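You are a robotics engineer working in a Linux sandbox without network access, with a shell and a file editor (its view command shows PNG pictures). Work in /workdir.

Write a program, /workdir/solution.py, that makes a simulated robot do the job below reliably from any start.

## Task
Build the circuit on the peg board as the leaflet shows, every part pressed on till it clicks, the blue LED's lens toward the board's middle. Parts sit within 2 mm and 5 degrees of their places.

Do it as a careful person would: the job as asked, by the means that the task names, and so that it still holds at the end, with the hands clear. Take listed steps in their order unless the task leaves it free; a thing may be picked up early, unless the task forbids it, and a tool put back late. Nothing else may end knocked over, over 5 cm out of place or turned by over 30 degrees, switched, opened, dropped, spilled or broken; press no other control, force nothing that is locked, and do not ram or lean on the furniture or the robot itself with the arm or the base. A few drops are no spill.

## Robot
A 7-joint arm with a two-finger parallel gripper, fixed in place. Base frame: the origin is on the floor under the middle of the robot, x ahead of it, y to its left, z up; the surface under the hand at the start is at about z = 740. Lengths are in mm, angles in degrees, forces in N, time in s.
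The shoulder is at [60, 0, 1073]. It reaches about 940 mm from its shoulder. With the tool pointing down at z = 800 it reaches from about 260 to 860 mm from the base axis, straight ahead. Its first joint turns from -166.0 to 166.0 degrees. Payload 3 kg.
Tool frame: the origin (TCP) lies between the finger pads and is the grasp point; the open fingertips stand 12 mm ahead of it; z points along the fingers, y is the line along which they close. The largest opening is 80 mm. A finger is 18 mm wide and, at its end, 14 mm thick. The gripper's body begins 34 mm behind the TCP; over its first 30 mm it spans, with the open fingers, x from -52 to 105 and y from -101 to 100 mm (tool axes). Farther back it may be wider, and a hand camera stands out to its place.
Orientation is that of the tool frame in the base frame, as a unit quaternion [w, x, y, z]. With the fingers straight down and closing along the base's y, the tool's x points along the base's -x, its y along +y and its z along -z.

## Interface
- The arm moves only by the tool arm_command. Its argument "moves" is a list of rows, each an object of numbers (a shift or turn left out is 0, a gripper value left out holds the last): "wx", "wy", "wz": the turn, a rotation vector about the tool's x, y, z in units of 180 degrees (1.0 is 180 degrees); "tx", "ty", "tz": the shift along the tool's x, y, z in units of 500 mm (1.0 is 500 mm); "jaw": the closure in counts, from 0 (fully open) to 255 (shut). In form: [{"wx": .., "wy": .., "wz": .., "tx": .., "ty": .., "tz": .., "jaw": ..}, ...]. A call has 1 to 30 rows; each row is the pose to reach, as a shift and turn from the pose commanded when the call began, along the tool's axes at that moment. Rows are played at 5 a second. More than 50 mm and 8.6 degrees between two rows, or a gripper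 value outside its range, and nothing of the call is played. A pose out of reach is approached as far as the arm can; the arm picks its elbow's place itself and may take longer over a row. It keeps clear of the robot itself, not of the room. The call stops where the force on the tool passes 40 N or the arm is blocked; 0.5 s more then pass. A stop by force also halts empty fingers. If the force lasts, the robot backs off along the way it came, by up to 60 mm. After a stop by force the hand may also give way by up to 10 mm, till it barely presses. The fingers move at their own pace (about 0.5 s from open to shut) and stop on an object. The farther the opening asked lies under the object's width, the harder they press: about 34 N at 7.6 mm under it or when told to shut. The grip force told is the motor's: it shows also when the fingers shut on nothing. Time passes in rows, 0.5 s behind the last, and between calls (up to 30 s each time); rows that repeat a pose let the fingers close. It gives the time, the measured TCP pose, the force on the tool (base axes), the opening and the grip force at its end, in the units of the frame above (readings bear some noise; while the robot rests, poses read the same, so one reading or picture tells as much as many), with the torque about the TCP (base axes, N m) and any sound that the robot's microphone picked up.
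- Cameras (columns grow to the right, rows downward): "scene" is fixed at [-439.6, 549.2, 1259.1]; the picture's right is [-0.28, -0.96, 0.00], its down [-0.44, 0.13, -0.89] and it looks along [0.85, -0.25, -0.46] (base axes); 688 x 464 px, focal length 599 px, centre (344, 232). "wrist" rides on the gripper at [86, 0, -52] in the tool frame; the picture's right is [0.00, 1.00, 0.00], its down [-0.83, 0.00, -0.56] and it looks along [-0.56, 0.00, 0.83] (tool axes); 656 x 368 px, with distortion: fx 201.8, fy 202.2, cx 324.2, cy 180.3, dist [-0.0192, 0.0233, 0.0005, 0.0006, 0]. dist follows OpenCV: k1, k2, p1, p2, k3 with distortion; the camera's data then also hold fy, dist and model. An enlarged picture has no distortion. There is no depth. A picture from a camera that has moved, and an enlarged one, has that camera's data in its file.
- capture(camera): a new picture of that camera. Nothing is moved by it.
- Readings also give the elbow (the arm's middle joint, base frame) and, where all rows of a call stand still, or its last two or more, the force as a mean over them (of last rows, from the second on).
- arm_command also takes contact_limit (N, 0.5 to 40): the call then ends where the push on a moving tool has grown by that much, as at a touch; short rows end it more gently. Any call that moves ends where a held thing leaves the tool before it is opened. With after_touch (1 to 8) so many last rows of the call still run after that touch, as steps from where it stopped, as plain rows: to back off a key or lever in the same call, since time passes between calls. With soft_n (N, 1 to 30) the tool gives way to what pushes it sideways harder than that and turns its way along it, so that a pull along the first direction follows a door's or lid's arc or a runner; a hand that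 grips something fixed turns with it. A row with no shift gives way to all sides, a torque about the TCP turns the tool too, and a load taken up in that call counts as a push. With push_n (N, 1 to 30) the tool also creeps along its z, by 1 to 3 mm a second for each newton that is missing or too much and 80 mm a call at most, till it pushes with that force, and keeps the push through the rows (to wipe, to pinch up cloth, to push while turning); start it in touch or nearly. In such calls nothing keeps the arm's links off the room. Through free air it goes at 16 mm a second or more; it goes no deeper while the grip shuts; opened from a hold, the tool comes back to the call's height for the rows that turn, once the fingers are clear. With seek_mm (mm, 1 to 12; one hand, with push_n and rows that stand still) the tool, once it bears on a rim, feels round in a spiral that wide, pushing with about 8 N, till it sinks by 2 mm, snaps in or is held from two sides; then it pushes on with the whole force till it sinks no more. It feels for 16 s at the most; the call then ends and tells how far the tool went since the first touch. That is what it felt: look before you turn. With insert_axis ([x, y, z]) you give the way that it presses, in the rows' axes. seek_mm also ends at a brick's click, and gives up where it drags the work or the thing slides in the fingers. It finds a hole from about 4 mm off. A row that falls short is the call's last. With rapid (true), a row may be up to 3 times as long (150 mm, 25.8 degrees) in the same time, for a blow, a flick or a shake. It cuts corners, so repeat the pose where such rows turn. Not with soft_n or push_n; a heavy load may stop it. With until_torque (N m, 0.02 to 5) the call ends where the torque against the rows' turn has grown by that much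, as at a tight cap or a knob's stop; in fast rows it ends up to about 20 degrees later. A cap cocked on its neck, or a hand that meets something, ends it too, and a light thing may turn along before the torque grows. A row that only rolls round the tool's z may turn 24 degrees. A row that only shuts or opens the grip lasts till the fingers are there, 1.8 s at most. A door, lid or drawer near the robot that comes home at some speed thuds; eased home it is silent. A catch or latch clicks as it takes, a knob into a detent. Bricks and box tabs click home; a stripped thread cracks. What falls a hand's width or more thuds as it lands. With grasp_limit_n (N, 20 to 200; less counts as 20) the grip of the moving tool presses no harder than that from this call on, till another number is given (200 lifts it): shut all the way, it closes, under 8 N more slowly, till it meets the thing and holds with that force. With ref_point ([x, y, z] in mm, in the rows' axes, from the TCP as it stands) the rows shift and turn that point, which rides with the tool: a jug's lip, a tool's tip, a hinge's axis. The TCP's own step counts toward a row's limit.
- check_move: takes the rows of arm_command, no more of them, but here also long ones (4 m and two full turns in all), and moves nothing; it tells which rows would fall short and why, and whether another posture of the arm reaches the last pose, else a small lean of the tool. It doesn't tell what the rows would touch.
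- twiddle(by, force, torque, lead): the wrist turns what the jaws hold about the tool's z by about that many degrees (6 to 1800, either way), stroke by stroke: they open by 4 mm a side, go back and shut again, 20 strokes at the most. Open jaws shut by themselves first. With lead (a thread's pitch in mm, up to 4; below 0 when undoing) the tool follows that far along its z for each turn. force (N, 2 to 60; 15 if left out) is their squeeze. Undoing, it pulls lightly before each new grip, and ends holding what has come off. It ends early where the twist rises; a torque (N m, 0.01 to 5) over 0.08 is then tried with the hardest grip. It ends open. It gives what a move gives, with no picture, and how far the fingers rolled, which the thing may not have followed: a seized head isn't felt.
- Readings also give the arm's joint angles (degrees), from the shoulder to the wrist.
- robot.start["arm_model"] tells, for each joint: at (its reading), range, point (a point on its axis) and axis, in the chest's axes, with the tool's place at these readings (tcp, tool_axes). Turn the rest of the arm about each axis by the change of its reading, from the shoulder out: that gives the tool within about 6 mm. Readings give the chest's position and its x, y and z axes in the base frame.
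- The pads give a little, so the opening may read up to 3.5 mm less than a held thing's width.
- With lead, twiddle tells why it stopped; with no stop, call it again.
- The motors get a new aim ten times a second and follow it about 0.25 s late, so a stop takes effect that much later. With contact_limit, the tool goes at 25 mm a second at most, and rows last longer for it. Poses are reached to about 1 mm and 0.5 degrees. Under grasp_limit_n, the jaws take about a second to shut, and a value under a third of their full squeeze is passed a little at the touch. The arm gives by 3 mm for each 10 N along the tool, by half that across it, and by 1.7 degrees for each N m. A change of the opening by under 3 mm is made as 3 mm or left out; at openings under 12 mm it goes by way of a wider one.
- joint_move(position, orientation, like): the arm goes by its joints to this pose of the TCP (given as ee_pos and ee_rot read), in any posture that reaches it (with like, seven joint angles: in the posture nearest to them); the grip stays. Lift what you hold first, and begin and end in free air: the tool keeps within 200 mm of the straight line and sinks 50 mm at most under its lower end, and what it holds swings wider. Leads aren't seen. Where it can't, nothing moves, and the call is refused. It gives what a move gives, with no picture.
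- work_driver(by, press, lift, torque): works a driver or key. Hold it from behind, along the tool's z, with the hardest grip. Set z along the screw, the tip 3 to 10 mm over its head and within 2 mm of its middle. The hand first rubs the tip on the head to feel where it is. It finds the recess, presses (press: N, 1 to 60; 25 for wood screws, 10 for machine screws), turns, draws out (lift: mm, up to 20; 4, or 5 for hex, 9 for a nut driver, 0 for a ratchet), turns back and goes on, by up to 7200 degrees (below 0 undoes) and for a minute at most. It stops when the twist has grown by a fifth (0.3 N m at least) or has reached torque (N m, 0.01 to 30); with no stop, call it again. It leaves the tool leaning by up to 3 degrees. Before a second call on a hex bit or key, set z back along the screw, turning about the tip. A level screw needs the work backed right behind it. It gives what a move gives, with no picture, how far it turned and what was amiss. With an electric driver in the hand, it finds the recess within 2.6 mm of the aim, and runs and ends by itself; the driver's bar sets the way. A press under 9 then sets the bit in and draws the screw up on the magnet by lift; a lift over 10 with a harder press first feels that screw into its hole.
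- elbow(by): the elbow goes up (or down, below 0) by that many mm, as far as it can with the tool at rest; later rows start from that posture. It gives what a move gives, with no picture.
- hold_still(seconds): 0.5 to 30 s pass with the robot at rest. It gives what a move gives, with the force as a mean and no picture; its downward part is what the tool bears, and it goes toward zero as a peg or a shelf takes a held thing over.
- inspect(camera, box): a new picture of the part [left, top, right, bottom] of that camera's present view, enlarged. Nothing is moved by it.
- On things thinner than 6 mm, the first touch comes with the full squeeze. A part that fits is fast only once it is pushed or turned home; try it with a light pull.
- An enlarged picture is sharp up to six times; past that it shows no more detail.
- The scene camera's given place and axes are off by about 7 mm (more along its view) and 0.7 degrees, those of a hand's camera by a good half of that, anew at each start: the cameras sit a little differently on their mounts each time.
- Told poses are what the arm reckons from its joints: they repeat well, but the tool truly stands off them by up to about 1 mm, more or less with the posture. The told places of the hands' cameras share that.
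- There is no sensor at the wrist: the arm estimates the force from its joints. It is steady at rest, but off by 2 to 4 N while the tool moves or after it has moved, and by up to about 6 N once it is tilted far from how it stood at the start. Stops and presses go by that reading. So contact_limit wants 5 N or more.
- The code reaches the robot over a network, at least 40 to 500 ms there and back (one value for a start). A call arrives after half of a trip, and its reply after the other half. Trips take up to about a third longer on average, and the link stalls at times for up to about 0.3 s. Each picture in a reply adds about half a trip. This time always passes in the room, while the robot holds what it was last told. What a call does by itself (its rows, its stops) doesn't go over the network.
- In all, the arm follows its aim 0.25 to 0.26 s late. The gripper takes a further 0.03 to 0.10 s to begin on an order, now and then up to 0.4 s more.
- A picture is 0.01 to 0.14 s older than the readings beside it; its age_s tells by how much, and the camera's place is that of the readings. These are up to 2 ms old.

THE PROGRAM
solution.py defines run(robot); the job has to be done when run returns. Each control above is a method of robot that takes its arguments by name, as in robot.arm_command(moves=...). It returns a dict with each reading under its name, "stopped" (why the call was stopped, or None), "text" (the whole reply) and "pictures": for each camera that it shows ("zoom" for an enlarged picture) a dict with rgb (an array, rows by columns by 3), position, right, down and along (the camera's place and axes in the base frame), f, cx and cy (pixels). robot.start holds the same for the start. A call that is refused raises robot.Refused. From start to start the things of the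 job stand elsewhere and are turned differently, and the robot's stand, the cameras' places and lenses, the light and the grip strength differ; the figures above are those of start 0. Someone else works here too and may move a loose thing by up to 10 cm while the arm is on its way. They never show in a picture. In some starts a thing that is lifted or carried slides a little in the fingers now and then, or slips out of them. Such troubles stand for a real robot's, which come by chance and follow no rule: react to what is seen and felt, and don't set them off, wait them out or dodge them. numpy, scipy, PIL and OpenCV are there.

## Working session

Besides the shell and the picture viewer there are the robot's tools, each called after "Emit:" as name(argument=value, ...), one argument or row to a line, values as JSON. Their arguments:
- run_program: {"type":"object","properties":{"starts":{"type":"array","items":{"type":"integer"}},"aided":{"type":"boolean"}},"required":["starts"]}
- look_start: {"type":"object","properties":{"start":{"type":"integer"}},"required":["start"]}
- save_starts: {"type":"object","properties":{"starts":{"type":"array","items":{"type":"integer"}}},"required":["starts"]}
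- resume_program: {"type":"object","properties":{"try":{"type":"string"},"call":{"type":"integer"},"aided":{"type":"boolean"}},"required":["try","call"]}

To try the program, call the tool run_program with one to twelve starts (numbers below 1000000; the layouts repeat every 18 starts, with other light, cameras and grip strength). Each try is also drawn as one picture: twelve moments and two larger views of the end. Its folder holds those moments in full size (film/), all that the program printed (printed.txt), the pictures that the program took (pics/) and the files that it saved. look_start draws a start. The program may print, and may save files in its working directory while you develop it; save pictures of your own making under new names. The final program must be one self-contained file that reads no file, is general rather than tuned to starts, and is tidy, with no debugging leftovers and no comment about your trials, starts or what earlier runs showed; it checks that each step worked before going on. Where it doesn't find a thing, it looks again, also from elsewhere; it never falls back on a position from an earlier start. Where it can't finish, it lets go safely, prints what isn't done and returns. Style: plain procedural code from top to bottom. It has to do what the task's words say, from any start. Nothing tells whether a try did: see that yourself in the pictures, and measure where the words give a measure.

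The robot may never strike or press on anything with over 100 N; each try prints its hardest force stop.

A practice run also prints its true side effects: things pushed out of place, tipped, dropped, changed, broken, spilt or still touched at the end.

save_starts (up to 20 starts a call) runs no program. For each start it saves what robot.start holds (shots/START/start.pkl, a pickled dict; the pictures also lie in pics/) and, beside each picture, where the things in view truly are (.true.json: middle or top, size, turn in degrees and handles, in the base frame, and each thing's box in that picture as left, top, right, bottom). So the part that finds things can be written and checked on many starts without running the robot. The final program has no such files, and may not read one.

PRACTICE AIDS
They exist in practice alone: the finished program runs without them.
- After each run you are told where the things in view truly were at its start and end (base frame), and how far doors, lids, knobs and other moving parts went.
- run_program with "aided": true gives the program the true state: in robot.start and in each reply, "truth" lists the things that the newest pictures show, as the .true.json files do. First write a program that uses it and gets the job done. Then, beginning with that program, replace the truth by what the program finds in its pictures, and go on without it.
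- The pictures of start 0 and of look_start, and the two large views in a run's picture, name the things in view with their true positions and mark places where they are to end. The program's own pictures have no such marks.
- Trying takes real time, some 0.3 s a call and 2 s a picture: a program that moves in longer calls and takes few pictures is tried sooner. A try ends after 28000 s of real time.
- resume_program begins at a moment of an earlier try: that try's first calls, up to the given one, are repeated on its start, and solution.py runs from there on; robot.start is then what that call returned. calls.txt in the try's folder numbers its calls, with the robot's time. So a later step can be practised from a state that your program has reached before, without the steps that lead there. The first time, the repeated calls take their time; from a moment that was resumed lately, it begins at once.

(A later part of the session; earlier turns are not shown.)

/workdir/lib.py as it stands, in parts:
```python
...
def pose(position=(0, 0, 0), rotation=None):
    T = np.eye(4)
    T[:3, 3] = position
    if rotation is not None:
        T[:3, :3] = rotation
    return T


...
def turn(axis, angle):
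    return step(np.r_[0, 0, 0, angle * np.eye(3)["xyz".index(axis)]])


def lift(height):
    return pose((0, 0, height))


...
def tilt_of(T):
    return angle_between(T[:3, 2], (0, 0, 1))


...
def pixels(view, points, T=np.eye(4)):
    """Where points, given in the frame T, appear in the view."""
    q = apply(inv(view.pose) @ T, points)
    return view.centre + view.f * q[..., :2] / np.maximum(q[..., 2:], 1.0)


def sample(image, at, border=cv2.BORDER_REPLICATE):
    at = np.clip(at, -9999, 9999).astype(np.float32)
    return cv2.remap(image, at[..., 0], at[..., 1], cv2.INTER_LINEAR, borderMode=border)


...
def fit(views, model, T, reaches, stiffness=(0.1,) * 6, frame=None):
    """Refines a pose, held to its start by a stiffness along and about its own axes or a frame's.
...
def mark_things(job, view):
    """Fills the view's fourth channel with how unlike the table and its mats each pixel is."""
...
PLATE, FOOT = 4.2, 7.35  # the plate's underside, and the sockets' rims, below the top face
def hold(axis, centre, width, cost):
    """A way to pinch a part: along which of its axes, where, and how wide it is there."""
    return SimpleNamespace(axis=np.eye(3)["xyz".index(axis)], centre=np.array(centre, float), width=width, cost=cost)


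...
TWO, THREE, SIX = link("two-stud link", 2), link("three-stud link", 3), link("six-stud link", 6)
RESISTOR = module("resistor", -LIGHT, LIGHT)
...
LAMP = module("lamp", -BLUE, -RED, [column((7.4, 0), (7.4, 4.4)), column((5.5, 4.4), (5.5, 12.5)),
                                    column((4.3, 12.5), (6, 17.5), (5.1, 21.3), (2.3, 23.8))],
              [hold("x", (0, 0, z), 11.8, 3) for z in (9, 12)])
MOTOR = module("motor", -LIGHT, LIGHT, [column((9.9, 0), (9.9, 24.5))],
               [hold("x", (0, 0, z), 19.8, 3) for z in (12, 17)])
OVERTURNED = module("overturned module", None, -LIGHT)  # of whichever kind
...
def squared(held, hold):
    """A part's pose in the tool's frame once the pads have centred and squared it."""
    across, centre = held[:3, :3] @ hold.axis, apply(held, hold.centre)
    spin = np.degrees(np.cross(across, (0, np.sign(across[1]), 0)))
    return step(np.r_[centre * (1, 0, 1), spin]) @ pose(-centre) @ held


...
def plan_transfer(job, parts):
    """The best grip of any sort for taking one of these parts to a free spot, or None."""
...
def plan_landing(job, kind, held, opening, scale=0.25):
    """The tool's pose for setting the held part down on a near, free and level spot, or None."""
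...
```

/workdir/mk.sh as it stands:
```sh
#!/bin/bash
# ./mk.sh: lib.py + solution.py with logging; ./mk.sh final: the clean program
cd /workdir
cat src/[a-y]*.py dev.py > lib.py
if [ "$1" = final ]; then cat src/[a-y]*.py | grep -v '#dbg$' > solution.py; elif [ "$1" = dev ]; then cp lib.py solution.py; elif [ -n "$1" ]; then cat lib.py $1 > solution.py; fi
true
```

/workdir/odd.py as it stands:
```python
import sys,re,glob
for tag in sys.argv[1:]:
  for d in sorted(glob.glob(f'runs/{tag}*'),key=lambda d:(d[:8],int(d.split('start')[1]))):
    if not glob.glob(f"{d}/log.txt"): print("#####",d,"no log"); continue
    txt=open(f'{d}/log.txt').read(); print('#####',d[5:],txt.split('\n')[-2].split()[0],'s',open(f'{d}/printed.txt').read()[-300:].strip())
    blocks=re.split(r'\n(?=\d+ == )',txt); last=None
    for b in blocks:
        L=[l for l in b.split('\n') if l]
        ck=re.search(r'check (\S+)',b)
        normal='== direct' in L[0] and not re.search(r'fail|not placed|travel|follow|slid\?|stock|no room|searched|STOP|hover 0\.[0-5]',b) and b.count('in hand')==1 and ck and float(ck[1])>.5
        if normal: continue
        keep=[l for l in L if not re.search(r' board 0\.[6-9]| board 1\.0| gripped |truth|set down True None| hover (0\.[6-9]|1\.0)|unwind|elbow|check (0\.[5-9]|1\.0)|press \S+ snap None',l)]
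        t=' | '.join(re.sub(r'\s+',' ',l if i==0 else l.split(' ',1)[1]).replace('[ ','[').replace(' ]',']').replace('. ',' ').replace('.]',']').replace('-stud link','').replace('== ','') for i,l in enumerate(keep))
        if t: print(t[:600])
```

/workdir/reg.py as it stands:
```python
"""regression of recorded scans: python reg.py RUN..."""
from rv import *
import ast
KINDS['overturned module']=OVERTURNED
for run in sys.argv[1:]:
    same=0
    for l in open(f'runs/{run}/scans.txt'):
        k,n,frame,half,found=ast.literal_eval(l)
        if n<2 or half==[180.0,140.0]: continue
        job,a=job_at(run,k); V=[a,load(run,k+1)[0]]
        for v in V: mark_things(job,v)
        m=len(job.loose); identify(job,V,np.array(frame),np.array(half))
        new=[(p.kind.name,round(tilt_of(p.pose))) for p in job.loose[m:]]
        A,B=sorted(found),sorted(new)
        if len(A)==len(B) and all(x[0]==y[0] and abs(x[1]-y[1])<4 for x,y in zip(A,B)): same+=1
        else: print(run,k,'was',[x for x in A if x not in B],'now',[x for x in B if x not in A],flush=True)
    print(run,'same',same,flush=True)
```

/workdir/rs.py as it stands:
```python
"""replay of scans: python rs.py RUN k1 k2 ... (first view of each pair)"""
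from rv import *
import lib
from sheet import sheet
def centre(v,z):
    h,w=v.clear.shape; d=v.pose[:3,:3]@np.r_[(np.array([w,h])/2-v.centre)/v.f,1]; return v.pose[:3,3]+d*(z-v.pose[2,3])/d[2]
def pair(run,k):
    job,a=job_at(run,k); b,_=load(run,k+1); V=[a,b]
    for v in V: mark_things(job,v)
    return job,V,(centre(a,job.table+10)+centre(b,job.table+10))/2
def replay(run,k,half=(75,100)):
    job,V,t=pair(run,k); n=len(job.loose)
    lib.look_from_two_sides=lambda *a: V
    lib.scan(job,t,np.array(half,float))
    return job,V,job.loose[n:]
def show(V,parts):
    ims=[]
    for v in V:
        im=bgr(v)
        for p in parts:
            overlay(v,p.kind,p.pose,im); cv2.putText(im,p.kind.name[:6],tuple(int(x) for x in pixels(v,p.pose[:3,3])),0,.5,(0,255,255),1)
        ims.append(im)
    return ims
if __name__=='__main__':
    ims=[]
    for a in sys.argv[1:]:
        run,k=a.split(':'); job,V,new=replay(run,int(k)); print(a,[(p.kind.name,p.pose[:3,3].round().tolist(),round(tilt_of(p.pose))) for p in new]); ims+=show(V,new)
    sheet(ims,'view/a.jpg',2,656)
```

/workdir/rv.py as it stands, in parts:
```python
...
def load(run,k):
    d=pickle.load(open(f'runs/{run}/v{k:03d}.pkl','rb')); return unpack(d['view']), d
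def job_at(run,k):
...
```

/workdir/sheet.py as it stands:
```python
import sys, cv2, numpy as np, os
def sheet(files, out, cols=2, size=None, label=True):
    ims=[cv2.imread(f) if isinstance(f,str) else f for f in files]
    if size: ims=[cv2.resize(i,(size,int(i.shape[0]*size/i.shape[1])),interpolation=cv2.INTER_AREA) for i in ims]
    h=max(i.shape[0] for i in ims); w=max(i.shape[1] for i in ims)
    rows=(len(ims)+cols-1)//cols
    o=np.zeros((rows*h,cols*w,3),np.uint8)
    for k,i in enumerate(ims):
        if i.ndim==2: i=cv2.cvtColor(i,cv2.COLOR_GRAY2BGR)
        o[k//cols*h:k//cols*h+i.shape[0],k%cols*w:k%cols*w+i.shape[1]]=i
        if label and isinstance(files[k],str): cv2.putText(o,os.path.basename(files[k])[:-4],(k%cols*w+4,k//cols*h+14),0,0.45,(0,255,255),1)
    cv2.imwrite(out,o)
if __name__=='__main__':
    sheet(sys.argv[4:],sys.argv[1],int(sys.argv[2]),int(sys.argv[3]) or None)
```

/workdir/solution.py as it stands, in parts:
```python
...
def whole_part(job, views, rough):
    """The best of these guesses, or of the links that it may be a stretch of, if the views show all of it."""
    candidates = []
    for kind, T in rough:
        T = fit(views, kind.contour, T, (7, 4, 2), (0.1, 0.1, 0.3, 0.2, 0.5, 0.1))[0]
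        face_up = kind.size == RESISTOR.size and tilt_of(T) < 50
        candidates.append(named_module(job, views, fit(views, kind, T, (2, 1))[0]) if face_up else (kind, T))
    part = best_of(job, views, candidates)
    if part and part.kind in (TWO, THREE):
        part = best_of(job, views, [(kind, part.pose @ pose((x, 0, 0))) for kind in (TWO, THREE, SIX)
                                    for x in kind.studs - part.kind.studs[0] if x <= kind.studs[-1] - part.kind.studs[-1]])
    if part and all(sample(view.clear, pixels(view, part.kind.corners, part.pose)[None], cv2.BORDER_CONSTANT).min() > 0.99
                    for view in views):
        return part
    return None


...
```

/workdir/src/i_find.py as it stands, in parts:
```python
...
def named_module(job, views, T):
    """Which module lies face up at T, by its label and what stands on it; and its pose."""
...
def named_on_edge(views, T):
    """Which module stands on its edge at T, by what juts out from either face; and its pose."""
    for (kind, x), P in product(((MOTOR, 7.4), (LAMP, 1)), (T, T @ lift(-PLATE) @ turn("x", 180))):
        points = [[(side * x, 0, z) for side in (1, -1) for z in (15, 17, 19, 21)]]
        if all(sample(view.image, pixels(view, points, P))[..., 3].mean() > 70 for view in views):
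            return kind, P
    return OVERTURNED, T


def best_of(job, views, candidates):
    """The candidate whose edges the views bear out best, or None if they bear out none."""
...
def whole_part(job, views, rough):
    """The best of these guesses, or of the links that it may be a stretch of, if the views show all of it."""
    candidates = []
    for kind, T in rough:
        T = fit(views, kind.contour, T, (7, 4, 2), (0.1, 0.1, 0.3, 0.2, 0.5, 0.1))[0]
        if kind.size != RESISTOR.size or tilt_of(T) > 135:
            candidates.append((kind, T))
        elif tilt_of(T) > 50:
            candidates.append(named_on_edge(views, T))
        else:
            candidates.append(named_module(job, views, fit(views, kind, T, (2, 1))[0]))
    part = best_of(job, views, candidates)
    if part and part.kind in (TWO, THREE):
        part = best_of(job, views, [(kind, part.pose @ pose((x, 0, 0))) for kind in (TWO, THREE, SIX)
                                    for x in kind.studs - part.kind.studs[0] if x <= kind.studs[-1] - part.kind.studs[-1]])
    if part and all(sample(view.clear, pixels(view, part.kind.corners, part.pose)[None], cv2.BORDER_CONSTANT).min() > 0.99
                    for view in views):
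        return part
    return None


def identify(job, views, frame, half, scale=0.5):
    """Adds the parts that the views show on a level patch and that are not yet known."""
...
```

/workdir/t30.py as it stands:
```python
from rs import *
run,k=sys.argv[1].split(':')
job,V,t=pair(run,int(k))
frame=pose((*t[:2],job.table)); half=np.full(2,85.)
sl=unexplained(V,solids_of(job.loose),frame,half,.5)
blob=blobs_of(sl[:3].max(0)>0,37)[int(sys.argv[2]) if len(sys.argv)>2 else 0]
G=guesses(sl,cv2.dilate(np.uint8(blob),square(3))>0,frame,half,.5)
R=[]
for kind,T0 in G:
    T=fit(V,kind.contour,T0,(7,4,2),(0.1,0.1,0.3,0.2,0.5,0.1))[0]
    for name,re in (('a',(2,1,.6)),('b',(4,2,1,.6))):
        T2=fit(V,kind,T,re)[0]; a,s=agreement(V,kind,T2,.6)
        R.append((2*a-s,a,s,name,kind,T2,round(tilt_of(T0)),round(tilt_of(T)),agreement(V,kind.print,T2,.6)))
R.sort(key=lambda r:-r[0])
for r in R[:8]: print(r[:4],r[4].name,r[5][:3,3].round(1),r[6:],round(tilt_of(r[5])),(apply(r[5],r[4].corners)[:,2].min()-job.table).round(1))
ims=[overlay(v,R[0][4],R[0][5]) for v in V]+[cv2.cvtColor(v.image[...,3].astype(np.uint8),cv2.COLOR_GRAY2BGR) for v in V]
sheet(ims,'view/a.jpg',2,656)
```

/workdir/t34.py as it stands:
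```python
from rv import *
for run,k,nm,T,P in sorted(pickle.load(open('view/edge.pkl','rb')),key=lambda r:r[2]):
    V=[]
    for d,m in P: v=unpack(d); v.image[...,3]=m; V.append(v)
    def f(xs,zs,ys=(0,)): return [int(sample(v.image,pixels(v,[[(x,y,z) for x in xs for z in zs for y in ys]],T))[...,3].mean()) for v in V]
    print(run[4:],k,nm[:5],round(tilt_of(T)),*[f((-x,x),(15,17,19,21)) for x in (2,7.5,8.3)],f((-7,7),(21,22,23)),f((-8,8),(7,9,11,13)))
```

```bash
cd /workdir && python - <<'E'
p='src/i_find.py'; s=open(p).read()
s=s.replace('''        if kind.size != RESISTOR.size or tilt_of(T) > 135:
            candidates.append((kind, T))
        elif tilt_of(T) > 50:
            candidates.append(named_on_edge(views, T))
        else:
            candidates.append(named_module(job, views, fit(views, kind, T, (2, 1))[0]))
    part = best_of(job, views, candidates)
''','''        face_up = kind.size == RESISTOR.size and tilt_of(T) < 50
        candidates.append(named_module(job, views, fit(views, kind, T, (2, 1))[0]) if face_up else (kind, T))
    part = best_of(job, views, candidates)
    if part and part.kind.size == RESISTOR.size and 50 < tilt_of(part.pose) < 135:
        part.kind, part.pose = named_on_edge(views, part.pose)
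''')
s=s.replace('''            return kind, P
    return OVERTURNED''','''            return kind, fit(views, kind, P, (2, 1, 0.6))[0]
    return OVERTURNED''')
open(p,'w').write(s)
E
./mk.sh; export OMP_NUM_THREADS=1 OPENBLAS_NUM_THREADS=1; python reg.py 023_start30 023_start31 023_start32 023_start34 020_start19 > r1.txt 2>&1 & python reg.py 021_start21 021_start25 021_start29 022_start28 020_start26 > r2.txt 2>&1; wait; cat r1.txt r2.txt | grep -v same
cat > t35.py <<'E'
from rv import *
import time
for k in (78,82):
    job,v=job_at('023_start31',k)
    parts=[p for p in job.loose if p.kind is THREE]
    if k==82:
        V=[load('023_start31',j)[0] for j in (91,92)]
        for v in V: mark_things(job,v)
        job.loose=[p for p in job.loose if p.kind is not THREE]
        identify(job,V,pose((263,552,job.table)),(78,78)); parts=job.loose[-1:]
    t=time.time(); g=plan_transfer(job,parts); print(time.time()-t,round(tilt_of(g.part.pose)),g.hold.axis,g.cost,180-tilt_of(g.tool),(inv(g.tool)@g.part.pose)[:3,3])
    held=squared(inv(g.tool)@g.part.pose,g.hold); job.aim=g.tool; job.loose=[p for p in job.loose if p is not g.part]
    T=plan_landing(job,THREE,held,77); print(' landing tilt',tilt_of(T@held),180-tilt_of(T),(T@held)[:3,3])
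E
python t35.py
```

```text
023_start31 15 was [] now [('lamp', 98)]
023_start31 33 was [] now [('motor', 94)]
023_start31 80 was [('three-stud link', 173)] now [('three-stud link', 161)]
023_start31 91 was [('three-stud link', 175)] now [('three-stud link', 161)]
023_start32 15 was [('overturned module', 92)] now [('motor', 89)]
023_start32 85 was [('motor', 93)] now [('motor', 89)]
021_start21 13 was [('resistor', 11)] now [('resistor', 0)]
021_start29 31 was [('overturned module', 93)] now []
1.1413886547088623 160 [1. 0. 0.] 35.326912351840164 10.000525488128261 [-4.46  0.   11.82]
 landing tilt 94.99357591328035 55.30883148004122 [266.63 546.86 757.59]
2.5489284992218018 161 [1. 0. 0.] 33.13504078923694 50.000078518469905 [-7.46  0.    9.66]
 landing tilt 95.49913189962564 15.659011882325814 [266.63 546.86 754.06]
```

```bash
cd /workdir && python t30.py 023_start31:33 | head -4; cp view/a.jpg view/b.jpg; python t30.py 021_start29:31 | head -5; python sheet.py view/c.jpg 2 660 view/b.jpg view/a.jpg
```

```text
(34, 105, 176, 'b') overturned module [709.  274.7 757.2] (90, 93, (4, 24)) 92 5.4
(33, 104, 175, 'a') overturned module [708.9 274.7 757.5] (90, 93, (5, 24)) 92 5.9
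(17, 121, 225, 'b') lamp [709.  275.1 758.7] (100, 104, (0, 0)) 107 7.1
(7, 105, 203, 'b') motor [709.4 275.4 758.1] (100, 102, (0, 0)) 101 3.3
(91, 110, 129, 'a') overturned module [790.5 278.5 751.9] (90, 93, (0, 0)) 93 0.6
(89, 109, 129, 'b') overturned module [790.5 278.5 751.9] (90, 93, (0, 0)) 93 0.6
(79, 114, 149, 'a') motor [790.4 278.4 752. ] (100, 93, (0, 0)) 93 0.6
(79, 114, 149, 'b') motor [790.4 278.4 752. ] (100, 93, (0, 0)) 93 0.6
(68, 115, 162, 'a') lamp [790.5 278.5 751.9] (100, 93, (0, 0)) 93 0.6
```

View /workdir/view/c.jpg

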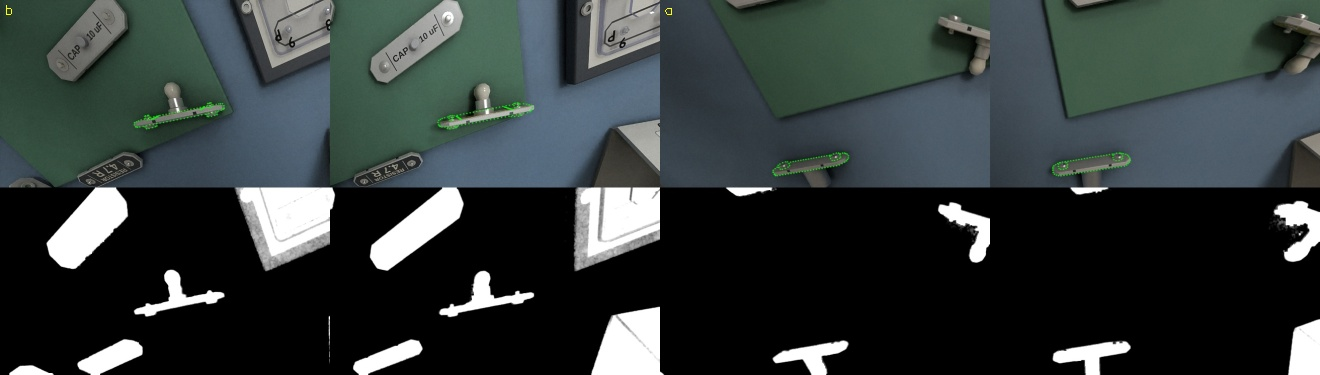

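```bash
cd /workdir && python - <<'E'
p='src/i_find.py'; s=open(p).read()
s=s.replace('''    for (kind, x), P in product(((MOTOR, 7.4), (LAMP, 1)), (T, T @ lift(-PLATE) @ turn("x", 180))):
        points = [[(side * x, 0, z) for side in (1, -1) for z in (15, 17, 19, 21)]]
        if all(sample(view.image, pixels(view, points, P))[..., 3].mean() > 70 for view in views):''','''    for (kind, x, lowest), P in product(((MOTOR, 7.7, 7), (LAMP, 1, 17)), (T, T @ lift(-PLATE) @ turn("x", 180))):
        points = [[(side * x, 0, z) for side in (1, -1) for z in range(lowest, 22, 2)]]
        if all(sample(view.image, pixels(view, points, P))[..., 3].mean() > 105 for view in views):''')
open(p,'w').write(s)
E
./mk.sh dev; cat >> t34.py <<'E'
    print('     ->',named_on_edge(V,T)[0].name,f((-7.7,7.7),range(7,22,2)))
E
python t34.py | grep -A1 start | paste - - | awk '{print $1,$2,$3,$(NF-2),$(NF-1),$NF}' | column -c 200; python rs.py 023_start31:33 023_start31:15
```

```text
023_start31:33 [('lamp', [709.0, 275.0, 757.0], 94)]
023_start31:15 [('resistor', [800.0, 220.0, 751.0], 21), ('lamp', [709.0, 275.0, 758.0], 98)]
bash: column: command not found
```

Emit:
run_program(
  starts=[31,35,27,24],
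)

```text
start 31: the program ran to its end; ended at 643 s after 461 calls; force stops 1, the hardest at 40 N; side effects: none; picture: runs/024_start31/film.png
truly, at the start (base frame, mm): peg board middle [470.0, 364.0, 750.0], turned -45.0 degrees; battery block middle [293.0, 725.0, 757.0], turned -112.0 degrees; six-stud link middle [279.0, 598.0, 751.0], turned -44.0 degrees; six-stud link middle [248.0, 568.0, 751.0], turned -46.0 degrees; three-stud link middle [220.0, 406.0, 751.0], turned 57.0 degrees; three-stud link middle [353.0, 485.0, 745.0], turned 50.0 degrees; three-stud link middle [137.0, 563.0, 751.0], turned 144.0 degrees; two-stud link middle [377.0, 551.0, 751.0], turned -20.0 degrees; two-stud link middle [217.0, 479.0, 751.0], turned 35.0 degrees; two-stud link middle [175.0, 491.0, 751.0], turned 29.0 degrees; two-stud link middle [329.0, 615.0, 751.0], turned -4.0 degrees; slide switch module middle [710.0, 103.0, 751.0], turned -44.0 degrees; fuse module middle [602.0, 31.0, 749.0], turned -170.0 degrees; resistor module middle [479.0, 143.0, 748.0], turned 131.0 degrees; resistor module middle [672.0, 66.0, 751.0], turned -41.0 degrees; resistor module middle [799.0, 219.0, 748.0], turned -42.0 degrees
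truly, at the end (base frame, mm): peg board middle [470.0, 364.0, 750.0], turned -45.0 degrees; battery block middle [406.0, 428.0, 768.0], turned 45.0 degrees; six-stud link middle [450.0, 265.0, 762.0], turned -45.0 degrees; six-stud link middle [569.0, 384.0, 762.0], turned -45.0 degrees; three-stud link middle [480.0, 354.0, 762.0], turned 45.0 degrees; three-stud link middle [267.0, 545.0, 753.0], turned 50.0 degrees; three-stud link middle [520.0, 315.0, 762.0], turned -135.0 degrees; two-stud link middle [377.0, 551.0, 751.0], turned -20.0 degrees; two-stud link middle [470.0, 463.0, 762.0], turned 45.0 degrees; two-stud link middle [371.0, 364.0, 762.0], turned 45.0 degrees; two-stud link middle [329.0, 615.0, 751.0], turned -4.0 degrees; slide switch module middle [710.0, 103.0, 751.0], turned -44.0 degrees; fuse module middle [602.0, 31.0, 749.0], turned -170.0 degrees; resistor module middle [479.0, 143.0, 748.0], turned 131.0 degrees; resistor module middle [672.0, 66.0, 751.0], turned -41.0 degrees; resistor module middle [799.0, 219.0, 748.0], turned -42.0 degrees
Not done: three-stud link R9-T9, two-stud link Q2-R2, two-stud link T2-U2, switch P2-P4, fuse V2-V4, resistor P5-R5, resistor P7-R7, resistor T9-V9, LED V5-T5, lamp T7-V7, motor P9-R9, capacitor R5-R7, capacitor T7-T9

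start 35: the program ran to its end; ended at 1557 s after 1099 calls; force stops 0; side effects: none; picture: runs/024_start35/film.png
truly, at the start (base frame, mm): peg board middle [465.0, 477.0, 750.0], turned -146.0 degrees; battery block middle [272.0, 833.0, 757.0], turned -45.0 degrees; six-stud link middle [256.0, 750.0, 751.0], turned -45.0 degrees; six-stud link middle [224.0, 721.0, 751.0], turned -48.0 degrees; three-stud link middle [158.0, 730.0, 751.0], turned -50.0 degrees; three-stud link middle [418.0, 682.0, 745.0], turned -161.0 degrees; three-stud link middle [126.0, 701.0, 751.0], turned -49.0 degrees; two-stud link middle [194.0, 626.0, 751.0], turned -49.0 degrees; two-stud link middle [98.0, 659.0, 751.0], turned -11.0 degrees; two-stud link middle [271.0, 566.0, 745.0], turned -139.0 degrees; two-stud link middle [328.0, 789.0, 751.0], turned -148.0 degrees; slide switch module middle [726.0, 244.0, 751.0], turned -40.0 degrees; fuse module middle [656.0, 164.0, 751.0], turned -44.0 degrees; resistor module middle [572.0, 214.0, 749.0], turned 65.0 degrees; resistor module middle [691.0, 204.0, 751.0], turned -38.0 degrees; resistor module middle [714.0, 434.0, 749.0], turned 53.0 degrees
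truly, at the end (base frame, mm): peg board middle [465.0, 478.0, 750.0], turned -146.0 degrees; battery block middle [539.0, 529.0, 768.0], turned -55.0 degrees; six-stud link middle [466.0, 377.0, 762.0], turned 34.0 degrees; six-stud link middle [371.0, 515.0, 762.0], turned 35.0 degrees; three-stud link middle [453.0, 470.0, 762.0], turned -55.0 degrees; three-stud link middle [361.0, 406.0, 762.0], turned 125.0 degrees; three-stud link middle [407.0, 438.0, 762.0], turned -56.0 degrees; two-stud link middle [562.0, 459.0, 762.0], turned -56.0 degrees; two-stud link middle [483.0, 575.0, 762.0], turned -56.0 degrees; two-stud link middle [546.0, 482.0, 770.0], turned -56.0 degrees; two-stud link middle [499.0, 552.0, 770.0], turned 124.0 degrees; slide switch module middle [547.0, 432.0, 770.0], turned 35.0 degrees; fuse module middle [452.0, 571.0, 770.0], turned 34.0 degrees; resistor module middle [482.0, 358.0, 758.0], turned 113.0 degrees; resistor module middle [485.0, 423.0, 770.0], turned -56.0 degrees; resistor module middle [436.0, 393.0, 769.0], turned 121.0 degrees
Not done: resistor P7-R7, resistor T9-V9, capacitor R5-R7, capacitor T7-T9

start 27: the program ran to its end; ended at 1435 s after 894 calls; force stops 0; side effects: none; picture: runs/024_start27/film.png
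truly, at the start (base frame, mm): peg board middle [350.0, 442.0, 750.0], turned -132.0 degrees; battery block middle [201.0, 830.0, 755.0], turned 146.0 degrees; six-stud link middle [226.0, 669.0, 751.0], turned 150.0 degrees; six-stud link middle [138.0, 668.0, 751.0], turned -45.0 degrees; three-stud link middle [71.0, 675.0, 751.0], turned -47.0 degrees; three-stud link middle [210.0, 568.0, 748.0], turned -86.0 degrees; three-stud link middle [18.0, 621.0, 751.0], turned -136.0 degrees; two-stud link middle [126.0, 518.0, 751.0], turned 64.0 degrees; two-stud link middle [325.0, 689.0, 748.0], turned -116.0 degrees; two-stud link middle [82.0, 542.0, 751.0], turned -49.0 degrees; two-stud link middle [279.0, 712.0, 751.0], turned -160.0 degrees; slide switch module middle [604.0, 209.0, 751.0], turned -44.0 degrees; fuse module middle [500.0, 163.0, 751.0], turned -45.0 degrees; resistor module middle [402.0, 222.0, 749.0], turned 15.0 degrees; resistor module middle [566.0, 172.0, 751.0], turned -41.0 degrees; resistor module middle [519.0, 249.0, 751.0], turned 42.0 degrees
truly, at the end (base frame, mm): peg board middle [349.0, 442.0, 750.0], turned -132.0 degrees; battery block middle [409.0, 509.0, 768.0], turned -42.0 degrees; six-stud link middle [249.0, 457.0, 762.0], turned -132.0 degrees; six-stud link middle [373.0, 344.0, 762.0], turned -132.0 degrees; three-stud link middle [339.0, 432.0, 762.0], turned -42.0 degrees; three-stud link middle [264.0, 349.0, 762.0], turned -42.0 degrees; three-stud link middle [301.0, 390.0, 762.0], turned 138.0 degrees; two-stud link middle [427.0, 465.0, 770.0], turned 137.0 degrees; two-stud link middle [365.0, 522.0, 770.0], turned -42.0 degrees; two-stud link middle [447.0, 447.0, 762.0], turned -43.0 degrees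; two-stud link middle [344.0, 541.0, 762.0], turned 138.0 degrees; slide switch module middle [439.0, 416.0, 770.0], turned -133.0 degrees; fuse module middle [315.0, 530.0, 770.0], turned -133.0 degrees; resistor module middle [222.0, 387.0, 770.0], turned -42.0 degrees; resistor module middle [380.0, 394.0, 770.0], turned -42.0 degrees; resistor module middle [343.0, 353.0, 770.0], turned -42.0 degrees
The circuit is built.

start 24: the program ran to its end; ended at 1361 s after 857 calls; force stops 0; side effects: none; picture: runs/024_start24/film.png
truly, at the start (base frame, mm): peg board middle [417.0, 444.0, 750.0], turned -45.0 degrees; battery block middle [241.0, 724.0, 757.0], turned 51.0 degrees; six-stud link middle [204.0, 663.0, 751.0], turned -43.0 degrees; six-stud link middle [173.0, 633.0, 751.0], turned -45.0 degrees; three-stud link middle [106.0, 639.0, 751.0], turned -47.0 degrees; three-stud link middle [64.0, 586.0, 751.0], turned 71.0 degrees; three-stud link middle [320.0, 669.0, 751.0], turned -90.0 degrees; two-stud link middle [157.0, 482.0, 751.0], turned -131.0 degrees; two-stud link middle [183.0, 442.0, 745.0], turned -27.0 degrees; two-stud link middle [172.0, 573.0, 751.0], turned -179.0 degrees; two-stud link middle [297.0, 591.0, 746.0], turned 49.0 degrees; slide switch module middle [654.0, 157.0, 751.0], turned -29.0 degrees; fuse module middle [582.0, 72.0, 749.0], turned -38.0 degrees; resistor module middle [456.0, 199.0, 749.0], turned -47.0 degrees; resistor module middle [599.0, 141.0, 751.0], turned -43.0 degrees; resistor module middle [602.0, 293.0, 751.0], turned -43.0 degrees
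truly, at the end (base frame, mm): peg board middle [417.0, 444.0, 750.0], turned -45.0 degrees; battery block middle [354.0, 508.0, 768.0], turned 44.0 degrees; six-stud link middle [397.0, 345.0, 762.0], turned -45.0 degrees; six-stud link middle [516.0, 463.0, 762.0], turned -45.0 degrees; three-stud link middle [506.0, 354.0, 762.0], turned -136.0 degrees; three-stud link middle [427.0, 434.0, 762.0], turned 45.0 degrees; three-stud link middle [467.0, 394.0, 762.0], turned -135.0 degrees; two-stud link middle [418.0, 543.0, 762.0], turned -136.0 degrees; two-stud link middle [398.0, 523.0, 770.0], turned 45.0 degrees; two-stud link middle [318.0, 444.0, 762.0], turned -135.0 degrees; two-stud link middle [338.0, 464.0, 770.0], turned 45.0 degrees; slide switch module middle [447.0, 533.0, 770.0], turned -46.0 degrees; fuse module middle [328.0, 415.0, 770.0], turned -45.0 degrees; resistor module middle [466.0, 315.0, 770.0], turned -136.0 degrees; resistor module middle [467.0, 473.0, 770.0], turned 45.0 degrees; resistor module middle [506.0, 434.0, 770.0], turned 44.0 degrees
The circuit is built.
```

```bash
cd /workdir; sed -i 's/| gripped |truth/| gripped |calibrate 0\\.[89]|calibrate 1|truth/' odd.py; python odd.py 024 | cut -c1-520
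```

```text
##### 024_start24 1490 s The circuit is built.
160 stock 20 of 20 clutter 0 grounds 3 lacking {}
852 transfer motor [734 260 758] tilt 93 [1 0 0] [0 0 17] 28.8 cost 9.6 lean 20 | travel None [760.27 251.35 823.4] for [763.19 252.63 791.97] from [478.14 418.34 951.58] 0 [-13.18 1.32 -28.68 -0.15 0.21 0.2] [15 77 5 28 5 92 -151] | travel None [758.67 251.25 792.5] for [763.19 252.63 791.97] from [760.27 251.35 823.4] 0 [-4.06 2.32 0.87 0.26 0.05 0.01] [15 80 8 28 3 89 -151] | searched board [] | stock 5 of 5 clutter 0 grounds 3 lacking {}
897 transfer lamp [694 308 759] tilt 99 [1 0 0] [0 0 12] 20.8 cost 10.6 lean 27 | landing [627.48 294.74 755.62] tilt 12 lean 60
976 transfer motor [734 260 759] tilt 93 [1 0 0] [0 0 12] 28.8 cost 10.4 lean 20 | travel None [757.34 253.96 800.66] for [759.62 254.55 788.71] from [478.08 418.3 952.22] 0 [-6.06 1.07 -10.52 -0.01 0.28 -0.29] [12 79 17 29 -7 90 -148] | travel None [757.04 253.16 810.96] for [759.62 254.55 788.71] from [757.34 253.96 800.66] 0 [-9.69 1.91 -20.16 0.07 0.05 0.29] [14 78 11 29 -1 91 -149] | searched board [] | stock 4 of 4 clutter 0 grounds 3 lacking {}
1018 transfer motor [734 261 759] tilt 92 [1 0 0] [0 0 12] 28.8 cost 12.0 lean 20 | descent failed None [-1.18 1.13 -13.83 0.19 -0.16 -0.07] [-2.55 2.6 0.42 0.2 0.07 -0.14] [14 82 13 26 -2 90 -149] | searched board [] | stock 4 of 4 clutter 0 grounds 3 lacking {}
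1056 transfer two [299 590 749] tilt 34 [1 0 0] [0 0 -2.1] 51.2 cost 5.1 lean 0 | landing [226.91 639.09 754.8] tilt 0 lean 34 | searched board [] | stock 4 of 4 clutter 0 grounds 3 lacking {}
1168 transfer motor [734 261 760] tilt 93 [1 0 0] [0 0 12] 28.8 cost 14.5 lean 20 | travel None [757.06 253.71 822.86] for [759.57 255.01 789.23] from [478.3 417.98 952.02] 0 [-13.54 1.84 -30.86 0.06 -0.06 0.18] [11 78 24 28 -13 93 -146] | travel None [758.36 254.51 823.06] for [759.57 255.01 789.23] from [757.06 253.71 822.86] 0 [-12.58 0.78 -31.43 -0.09 0.43 -0.28] [13 80 19 24 -9 94 -148] | searched board [] | stock 3 of 3 clutter 0 grounds 3 lacking {}
1206 transfer motor [734 260 759] tilt 93 [1 0 0] [0 0 17] 28.8 cost 13.3 lean 20 | travel None [757.97 251.5 822.65] for [764.58 253.55 788.26] from [810.05 227.28 831.98] 40 [-5.51 3.49 2.34 0.09 0.08 -0.09] [10 80 26 26 -15 94 -146] | travel None [757.87 251.2 823.65] for [764.58 253.55 788.26] from [757.97 251.5 822.65] 0 [-5.88 3.81 1.41 -0.02 0.09 -0.07] [10 78 24 29 -14 92 -146] | searched board [] | stock 3 of 3 clutter 0 grounds 3 lacking {}
1245 transfer motor [734 260 759] tilt 93 [1 0 0] [0 0 12] 28.8 cost 16.0 lean 20 | descent failed None [-1.2 0.87 -13.69 -0.22 -0.02 0.25] [-2.73 2.08 0.82 -0.14 -0.01 0.48] [14 81 11 28 -1 89 -149] | searched board [] | stock 3 of 3 clutter 0 grounds 3 lacking {}
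1288 transfer motor [734 260 759] tilt 93 [1 0 0] [0 0 17] 28.8 cost 15.9 lean 10 | landing [584.87 267.47 756.66] tilt 15 lean 67 | searched board [] | stock 3 of 3 clutter 0 grounds 3 lacking {}
##### 024_start27 1587 s The circuit is built.
159 stock 20 of 20 clutter 0 grounds 3 lacking {'capacitor': 1}
401 transfer three [210 568 750] tilt 8 [0 1 0] [-6 0 -2.1] 22.0 cost 3.1 lean 5 | descent failed stopped in row 3: the force on [0.91 -0.07 -4.55 -0.03 -0.13 -0.11] [0.91 -0.07 -4.55 -0.03 -0.13 -0.11] [73 36 2 120 -15 23 -6] | searched board [] | stock 14 of 14 clutter 0 grounds 3 lacking {}
438 transfer battery [213 847 748] tilt 8 [1 0 0] [0 29 5] 67.8 cost 3.3 lean 20 | landing [-62.18 717.57 747.64] tilt 0 lean 28
532 transfer three [210 567 751] tilt 8 [0 1 0] [-6 0 -2.1] 17.5 cost 3.0 lean 0 | descent failed stopped in row 3: the force on [-0.1 0.23 -5.91 -0.11 -0.1 0.16] [-0.1 0.23 -5.91 -0.11 -0.1 0.16] [64 37 10 119 -15 26 -189] | searched board [] | stock 13 of 13 clutter 0 grounds 3 lacking {}
574 transfer three [210 568 751] tilt 7 [0 1 0] [-13 0 -2.1] 22.0 cost 3.7 lean 4 | landing [148.54 631.19 753.64] tilt 0 lean 6
1014 transfer lamp [632 392 756] tilt 116 [1 0 0] [0 0 12] 20.8 cost 32.0 lean 9 | landing [537.47 261.4 760.99] tilt 116 lean 9
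1051 transfer motor [738 272 757] tilt 108 [1 0 0] [0 0 12] 28.8 cost 29.4 lean 1 | landing [746.5 200.88 757.15] tilt 108 lean 1
1087 transfer two [327 688 750] tilt 40 [1 0 0] [0 0 -2.1] 46.7 cost 5.8 lean 7 | landing [205.79 689.32 753.64] tilt 0 lean 39
1177 transfer lamp [534 263 758] tilt 104 [1 0 0] [0 0 12] 20.8 cost 12.0 lean 34 | landing [528.69 248.02 754.47] tilt 12 lean 58
1261 transfer motor [748 199 752] tilt 91 [1 0 0] [0 0 17] 28.8 cost 7.3 lean 27 | STOP stopped in row 6: the held thing left the tool; the commanded pose is [741.71 221.88 822.1] [-0.4 0.15 -0.14] [-0.9 -0.2 -2.4] 6 snap | lift failed stopped in row 6: the held thing left the tool; the commanded pose is now the measured one 0.0 | searched board [] | stock 3 of 3 clutter 0 grounds 3 lacking {}
1307 transfer motor [744 207 748] tilt 21 [1 0 0] [0 0 12] 28.8 cost 3.1 lean 0 | landing [737.73 187.5 747.64] tilt 0 lean 21
1386 direct capacitor R5-R7 [642 247 754] 0.0 31.2 | STOP stopped in row 4: the held thing left the tool; the commanded pose is [551.36 290.08 821.69] [-64.41 -223.65 -0.28] [-0.3 -1.1 -2.3] 13 snap | travel stopped in row 4: the held thing left the tool; the commande [551.36 290.08 821.69] for [342.08 391.91 821.79] from [642.08 246.75 821.79] 0 [-64.41 -223.65 -0.28 -0.05 0.14 -58.02] [38 27 -7 123 6 31 -80] | not placed 0.0 stopped in row 4: the held thing left the tool; the commande [551 290 822] | searched boa
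1482 transfer capacitor [664 347 751] tilt 6 [0 1 0] [-13 0 -2.1] 31.2 cost 2.8 lean 1 | landing [612.7 288.61 753.64] tilt 0 lean 6
##### 024_start31 727 s Not done: three-stud link R9-T9, two-stud link Q2-R2, two-stud link T2-U2, switch P2-P4, fuse V2-V4, resistor P5-R5, resistor P7-R7, resistor T9-V9, LED V5-T5, lamp T7-V7, motor P9-R9, capacitor R5-R7, capacitor T7-T9
170 stock 20 of 20 clutter 0 grounds 3 lacking {}
353 direct six V4-V9 [280 599 754] 0.0 22.0 |  in hand 0.99 [0.36 0.02 -0.98] [0.08 -0.07 -0.1] | STOP stopped in row 11: the force on the tool passed its limit at 40 N (the [451.55 265.38 770.91] [-0.43 1.87 -9.67] [-1.2 -3 -0.1] 13 snap | press 10.3 snap stopped in row 11: the force o [-1.2 -3 -0.1] -0.7
448 transfer three [353 486 744] tilt 157 [1 0 0] [0 0 -2.1] 79.2 cost 32.5 lean 10 | landing [266.6 546.86 754.03] tilt 95 lean 52 | searched board [] | stock 12 of 13 clutter 1 grounds 3 lacking {'three': 1}
497 no plan ['three R9-T9'] | searched board [] | stock 12 of 13 clutter 0 grounds 3 lacking {'three': 1}
518 no plan ['three R9-T9'] | searched board [] | stock 12 of 13 clutter 0 grounds 3 lacking {'three': 1}
542 no plan ['three R9-T9'] | searched board [] | stock 12 of 13 clutter 1 grounds 3 lacking {'three': 1}
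576 no plan ['three R9-T9'] | searched board [] | stock 12 of 13 clutter 0 grounds 3 lacking {'three': 1}
602 no plan ['three R9-T9'] | searched board [] | stock 12 of 13 clutter 1 grounds 3 lacking {'three': 1}
638 no plan ['three R9-T9'] | searched board [] | stock 12 of 13 clutter 0 grounds 3 lacking {'three': 1}
667 no plan ['three R9-T9'] | searched board [] | stock 12 of 13 clutter 0 grounds 3 lacking {'three': 1}
698 no plan ['three R9-T9'] | searched board [] | stock 12 of 13 clutter 0 grounds 3 lacking {'three': 1}
##### 024_start35 1853 s Not done: resistor P7-R7, resistor T9-V9, capacitor R5-R7, capacitor T7-T9
153 stock 20 of 20 clutter 0 grounds 3 lacking {}
411 transfer battery [258 818 755] tilt 3 [1 0 0] [0 29 5] 67.8 cost 4.4 lean 34 | hover 0.55 [-0.6 -1.67 -1.1] [1] | landing [357.51 617.7 748.63] tilt 0 lean 36
661 direct resistor P7-R7 [573 214 753] 0.0 31.2 | STOP stopped in row 8: the held thing left the tool; the commanded pose is [446.66 380.52 823.3] [13.09 0.78 -0.55] [-1.6 -0.6 -0.3] 10 snap | travel stopped in row 8: the held thing left the tool; the commande [446.66 380.52 823.3] for [439.88 391.75 822.78] from [573.42 215.29 822.78] 0 [13.09 0.78 -0.55 0.03 -0.01 3.23] [33 24 11 128 -9 28 -71] | not placed 0.0 stopped in row 8: the held thing left the tool; the commande [447 381 823] | searched board [] | stock
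779 transfer resistor [715 434 752] tilt 6 [0 1 0] [-13 0 -2.1] 31.2 cost 2.8 lean 0 | landing [669.51 346.64 754.63] tilt 0 lean 6 | searched board [] | stock 6 of 7 clutter 1 grounds 3 lacking {'resistor': 1}
850 direct resistor P7-R7 [670 346 755] 0.0 31.2 |  in hand 0.97 [-0.04 0.06 -0.12] [0.14 0.15 0.02] | travel None [439.49 390.04 818.04] for [439.52 391.95 822.78] from [439.69 392.64 785.74] 0 [1.56 1.12 4.74 -0.39 -0.39 0.3] [23 26 21 127 -18 29 -66] |  in hand 0.94 [-0.81 0.02 0.29] [0.48 1.17 -0.09] |  in hand 0.9 [0.43 0.03 -0.31] [0.44 0.67 0] |  check 0.2 [0.32 0.01 -0 0.4] resistor P7-R7 |  check 0.27 [0.57 0.04 -0.32 -0.06] resistor P7-R7 | searched board [] | stock 5 of 7 clutter 1 grounds 3 lacking {'re
971 transfer lamp [766 395 759] tilt 102 [1 0 0] [0 0 12] 20.8 cost 11.5 lean 27 | landing [679.87 358.83 755.64] tilt 15 lean 61 | searched board [] | stock 5 of 7 clutter 1 grounds 3 lacking {'resistor': 2}
1116 transfer motor [855 302 758] tilt 90 [0 0 1] [28 0 -2.3] 19.2 cost 32.7 lean 10 | hover 0.53 [-1.63 0.27 0] [2] | hover 0.0 [0 -0 0] [3] | searched board [] | stock 4 of 6 clutter 1 grounds 3 lacking {'resistor': 2}
1206 transfer motor [855 302 758] tilt 89 [0 0 1] [28 0 -2.3] 19.2 cost 32.7 lean 10 | hover 0.57 [0.03 -0 0] [5] | landing [701.23 235.71 763.35] tilt 89 lean 10 | searched board [] | stock 4 of 6 clutter 1 grounds 3 lacking {'resistor': 2}
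1289 transfer motor [702 234 759] tilt 91 [1 0 0] [0 0 17] 28.8 cost 7.3 lean 27 | landing [720.12 282.64 755.31] tilt 3 lean 61 | searched board [] | stock 4 of 6 clutter 1 grounds 3 lacking {'resistor': 2}
1403 transfer two [329 790 754] tilt 0 [0 1 0] [0 0 -2.1] 22.0 cost 3.2 lean 20 | landing [232.41 697.07 754.63] tilt 0 lean 20 | searched board [] | stock 3 of 5 clutter 1 grounds 3 lacking {'resistor': 2}
1465 direct two T2-U2 [231 697 754] 0.0 22.0 |  in hand 1.0 [1.98 0.24 -2.54] [2.16 -0.32 -0.41] | no room as held | not placed 12.2 None [501 552 823] | landing [385.42 630.04 749.43] tilt 0 lean 0 | searched board [] | stock 3 of 5 clutter 1 grounds 3 lacking {'resistor': 2}
1588 no plan ['resistor P7-R7', 'resistor T9-V9'] | searched board [] | stock 2 of 4 clutter 1 grounds 3 lacking {'resistor': 2}
1618 no plan ['resistor P7-R7', 'resistor T9-V9'] | searched board [] | stock 2 of 4 clutter 1 grounds 3 lacking {'resistor': 2}
1652 no plan ['resistor P7-R7', 'resistor T9-V9'] | searched board [] | stock 2 of 4 clutter 1 grounds 3 lacking {'resistor': 2}
1682 no plan ['resistor P7-R7', 'resistor T9-V9'] | searched board [] | stock 2 of 4 clutter 1 grounds 3 lacking {'resistor': 2}
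1714 no plan ['resistor P7-R7', 'resistor T9-V9'] | searched board [] | stock 2 of 4 clutter 1 grounds 3 lacking {'resistor': 2}
1747 no plan ['resistor P7-R7', 'resistor T9-V9'] | searched board [] | stock 2 of 4 clutter 1 grounds 3 lacking {'resistor': 2}
1779 no plan ['resistor P7-R7', 'resistor T9-V9'] | searched board [] | stock 2 of 4 clutter 1 grounds 3 lacking {'resistor': 2}
1813 no plan ['resistor P7-R7', 'resistor T9-V9'] | searched board [] | stock 2 of 4 clutter 1 grounds 3 lacking {'resistor': 2} |  check 0.33 [-0.81 -0.01 0.03 -0.59] two P2-Q2 |  check 0.49 [-0.47 0.64 0.08 -0.18] six P4-P9
```

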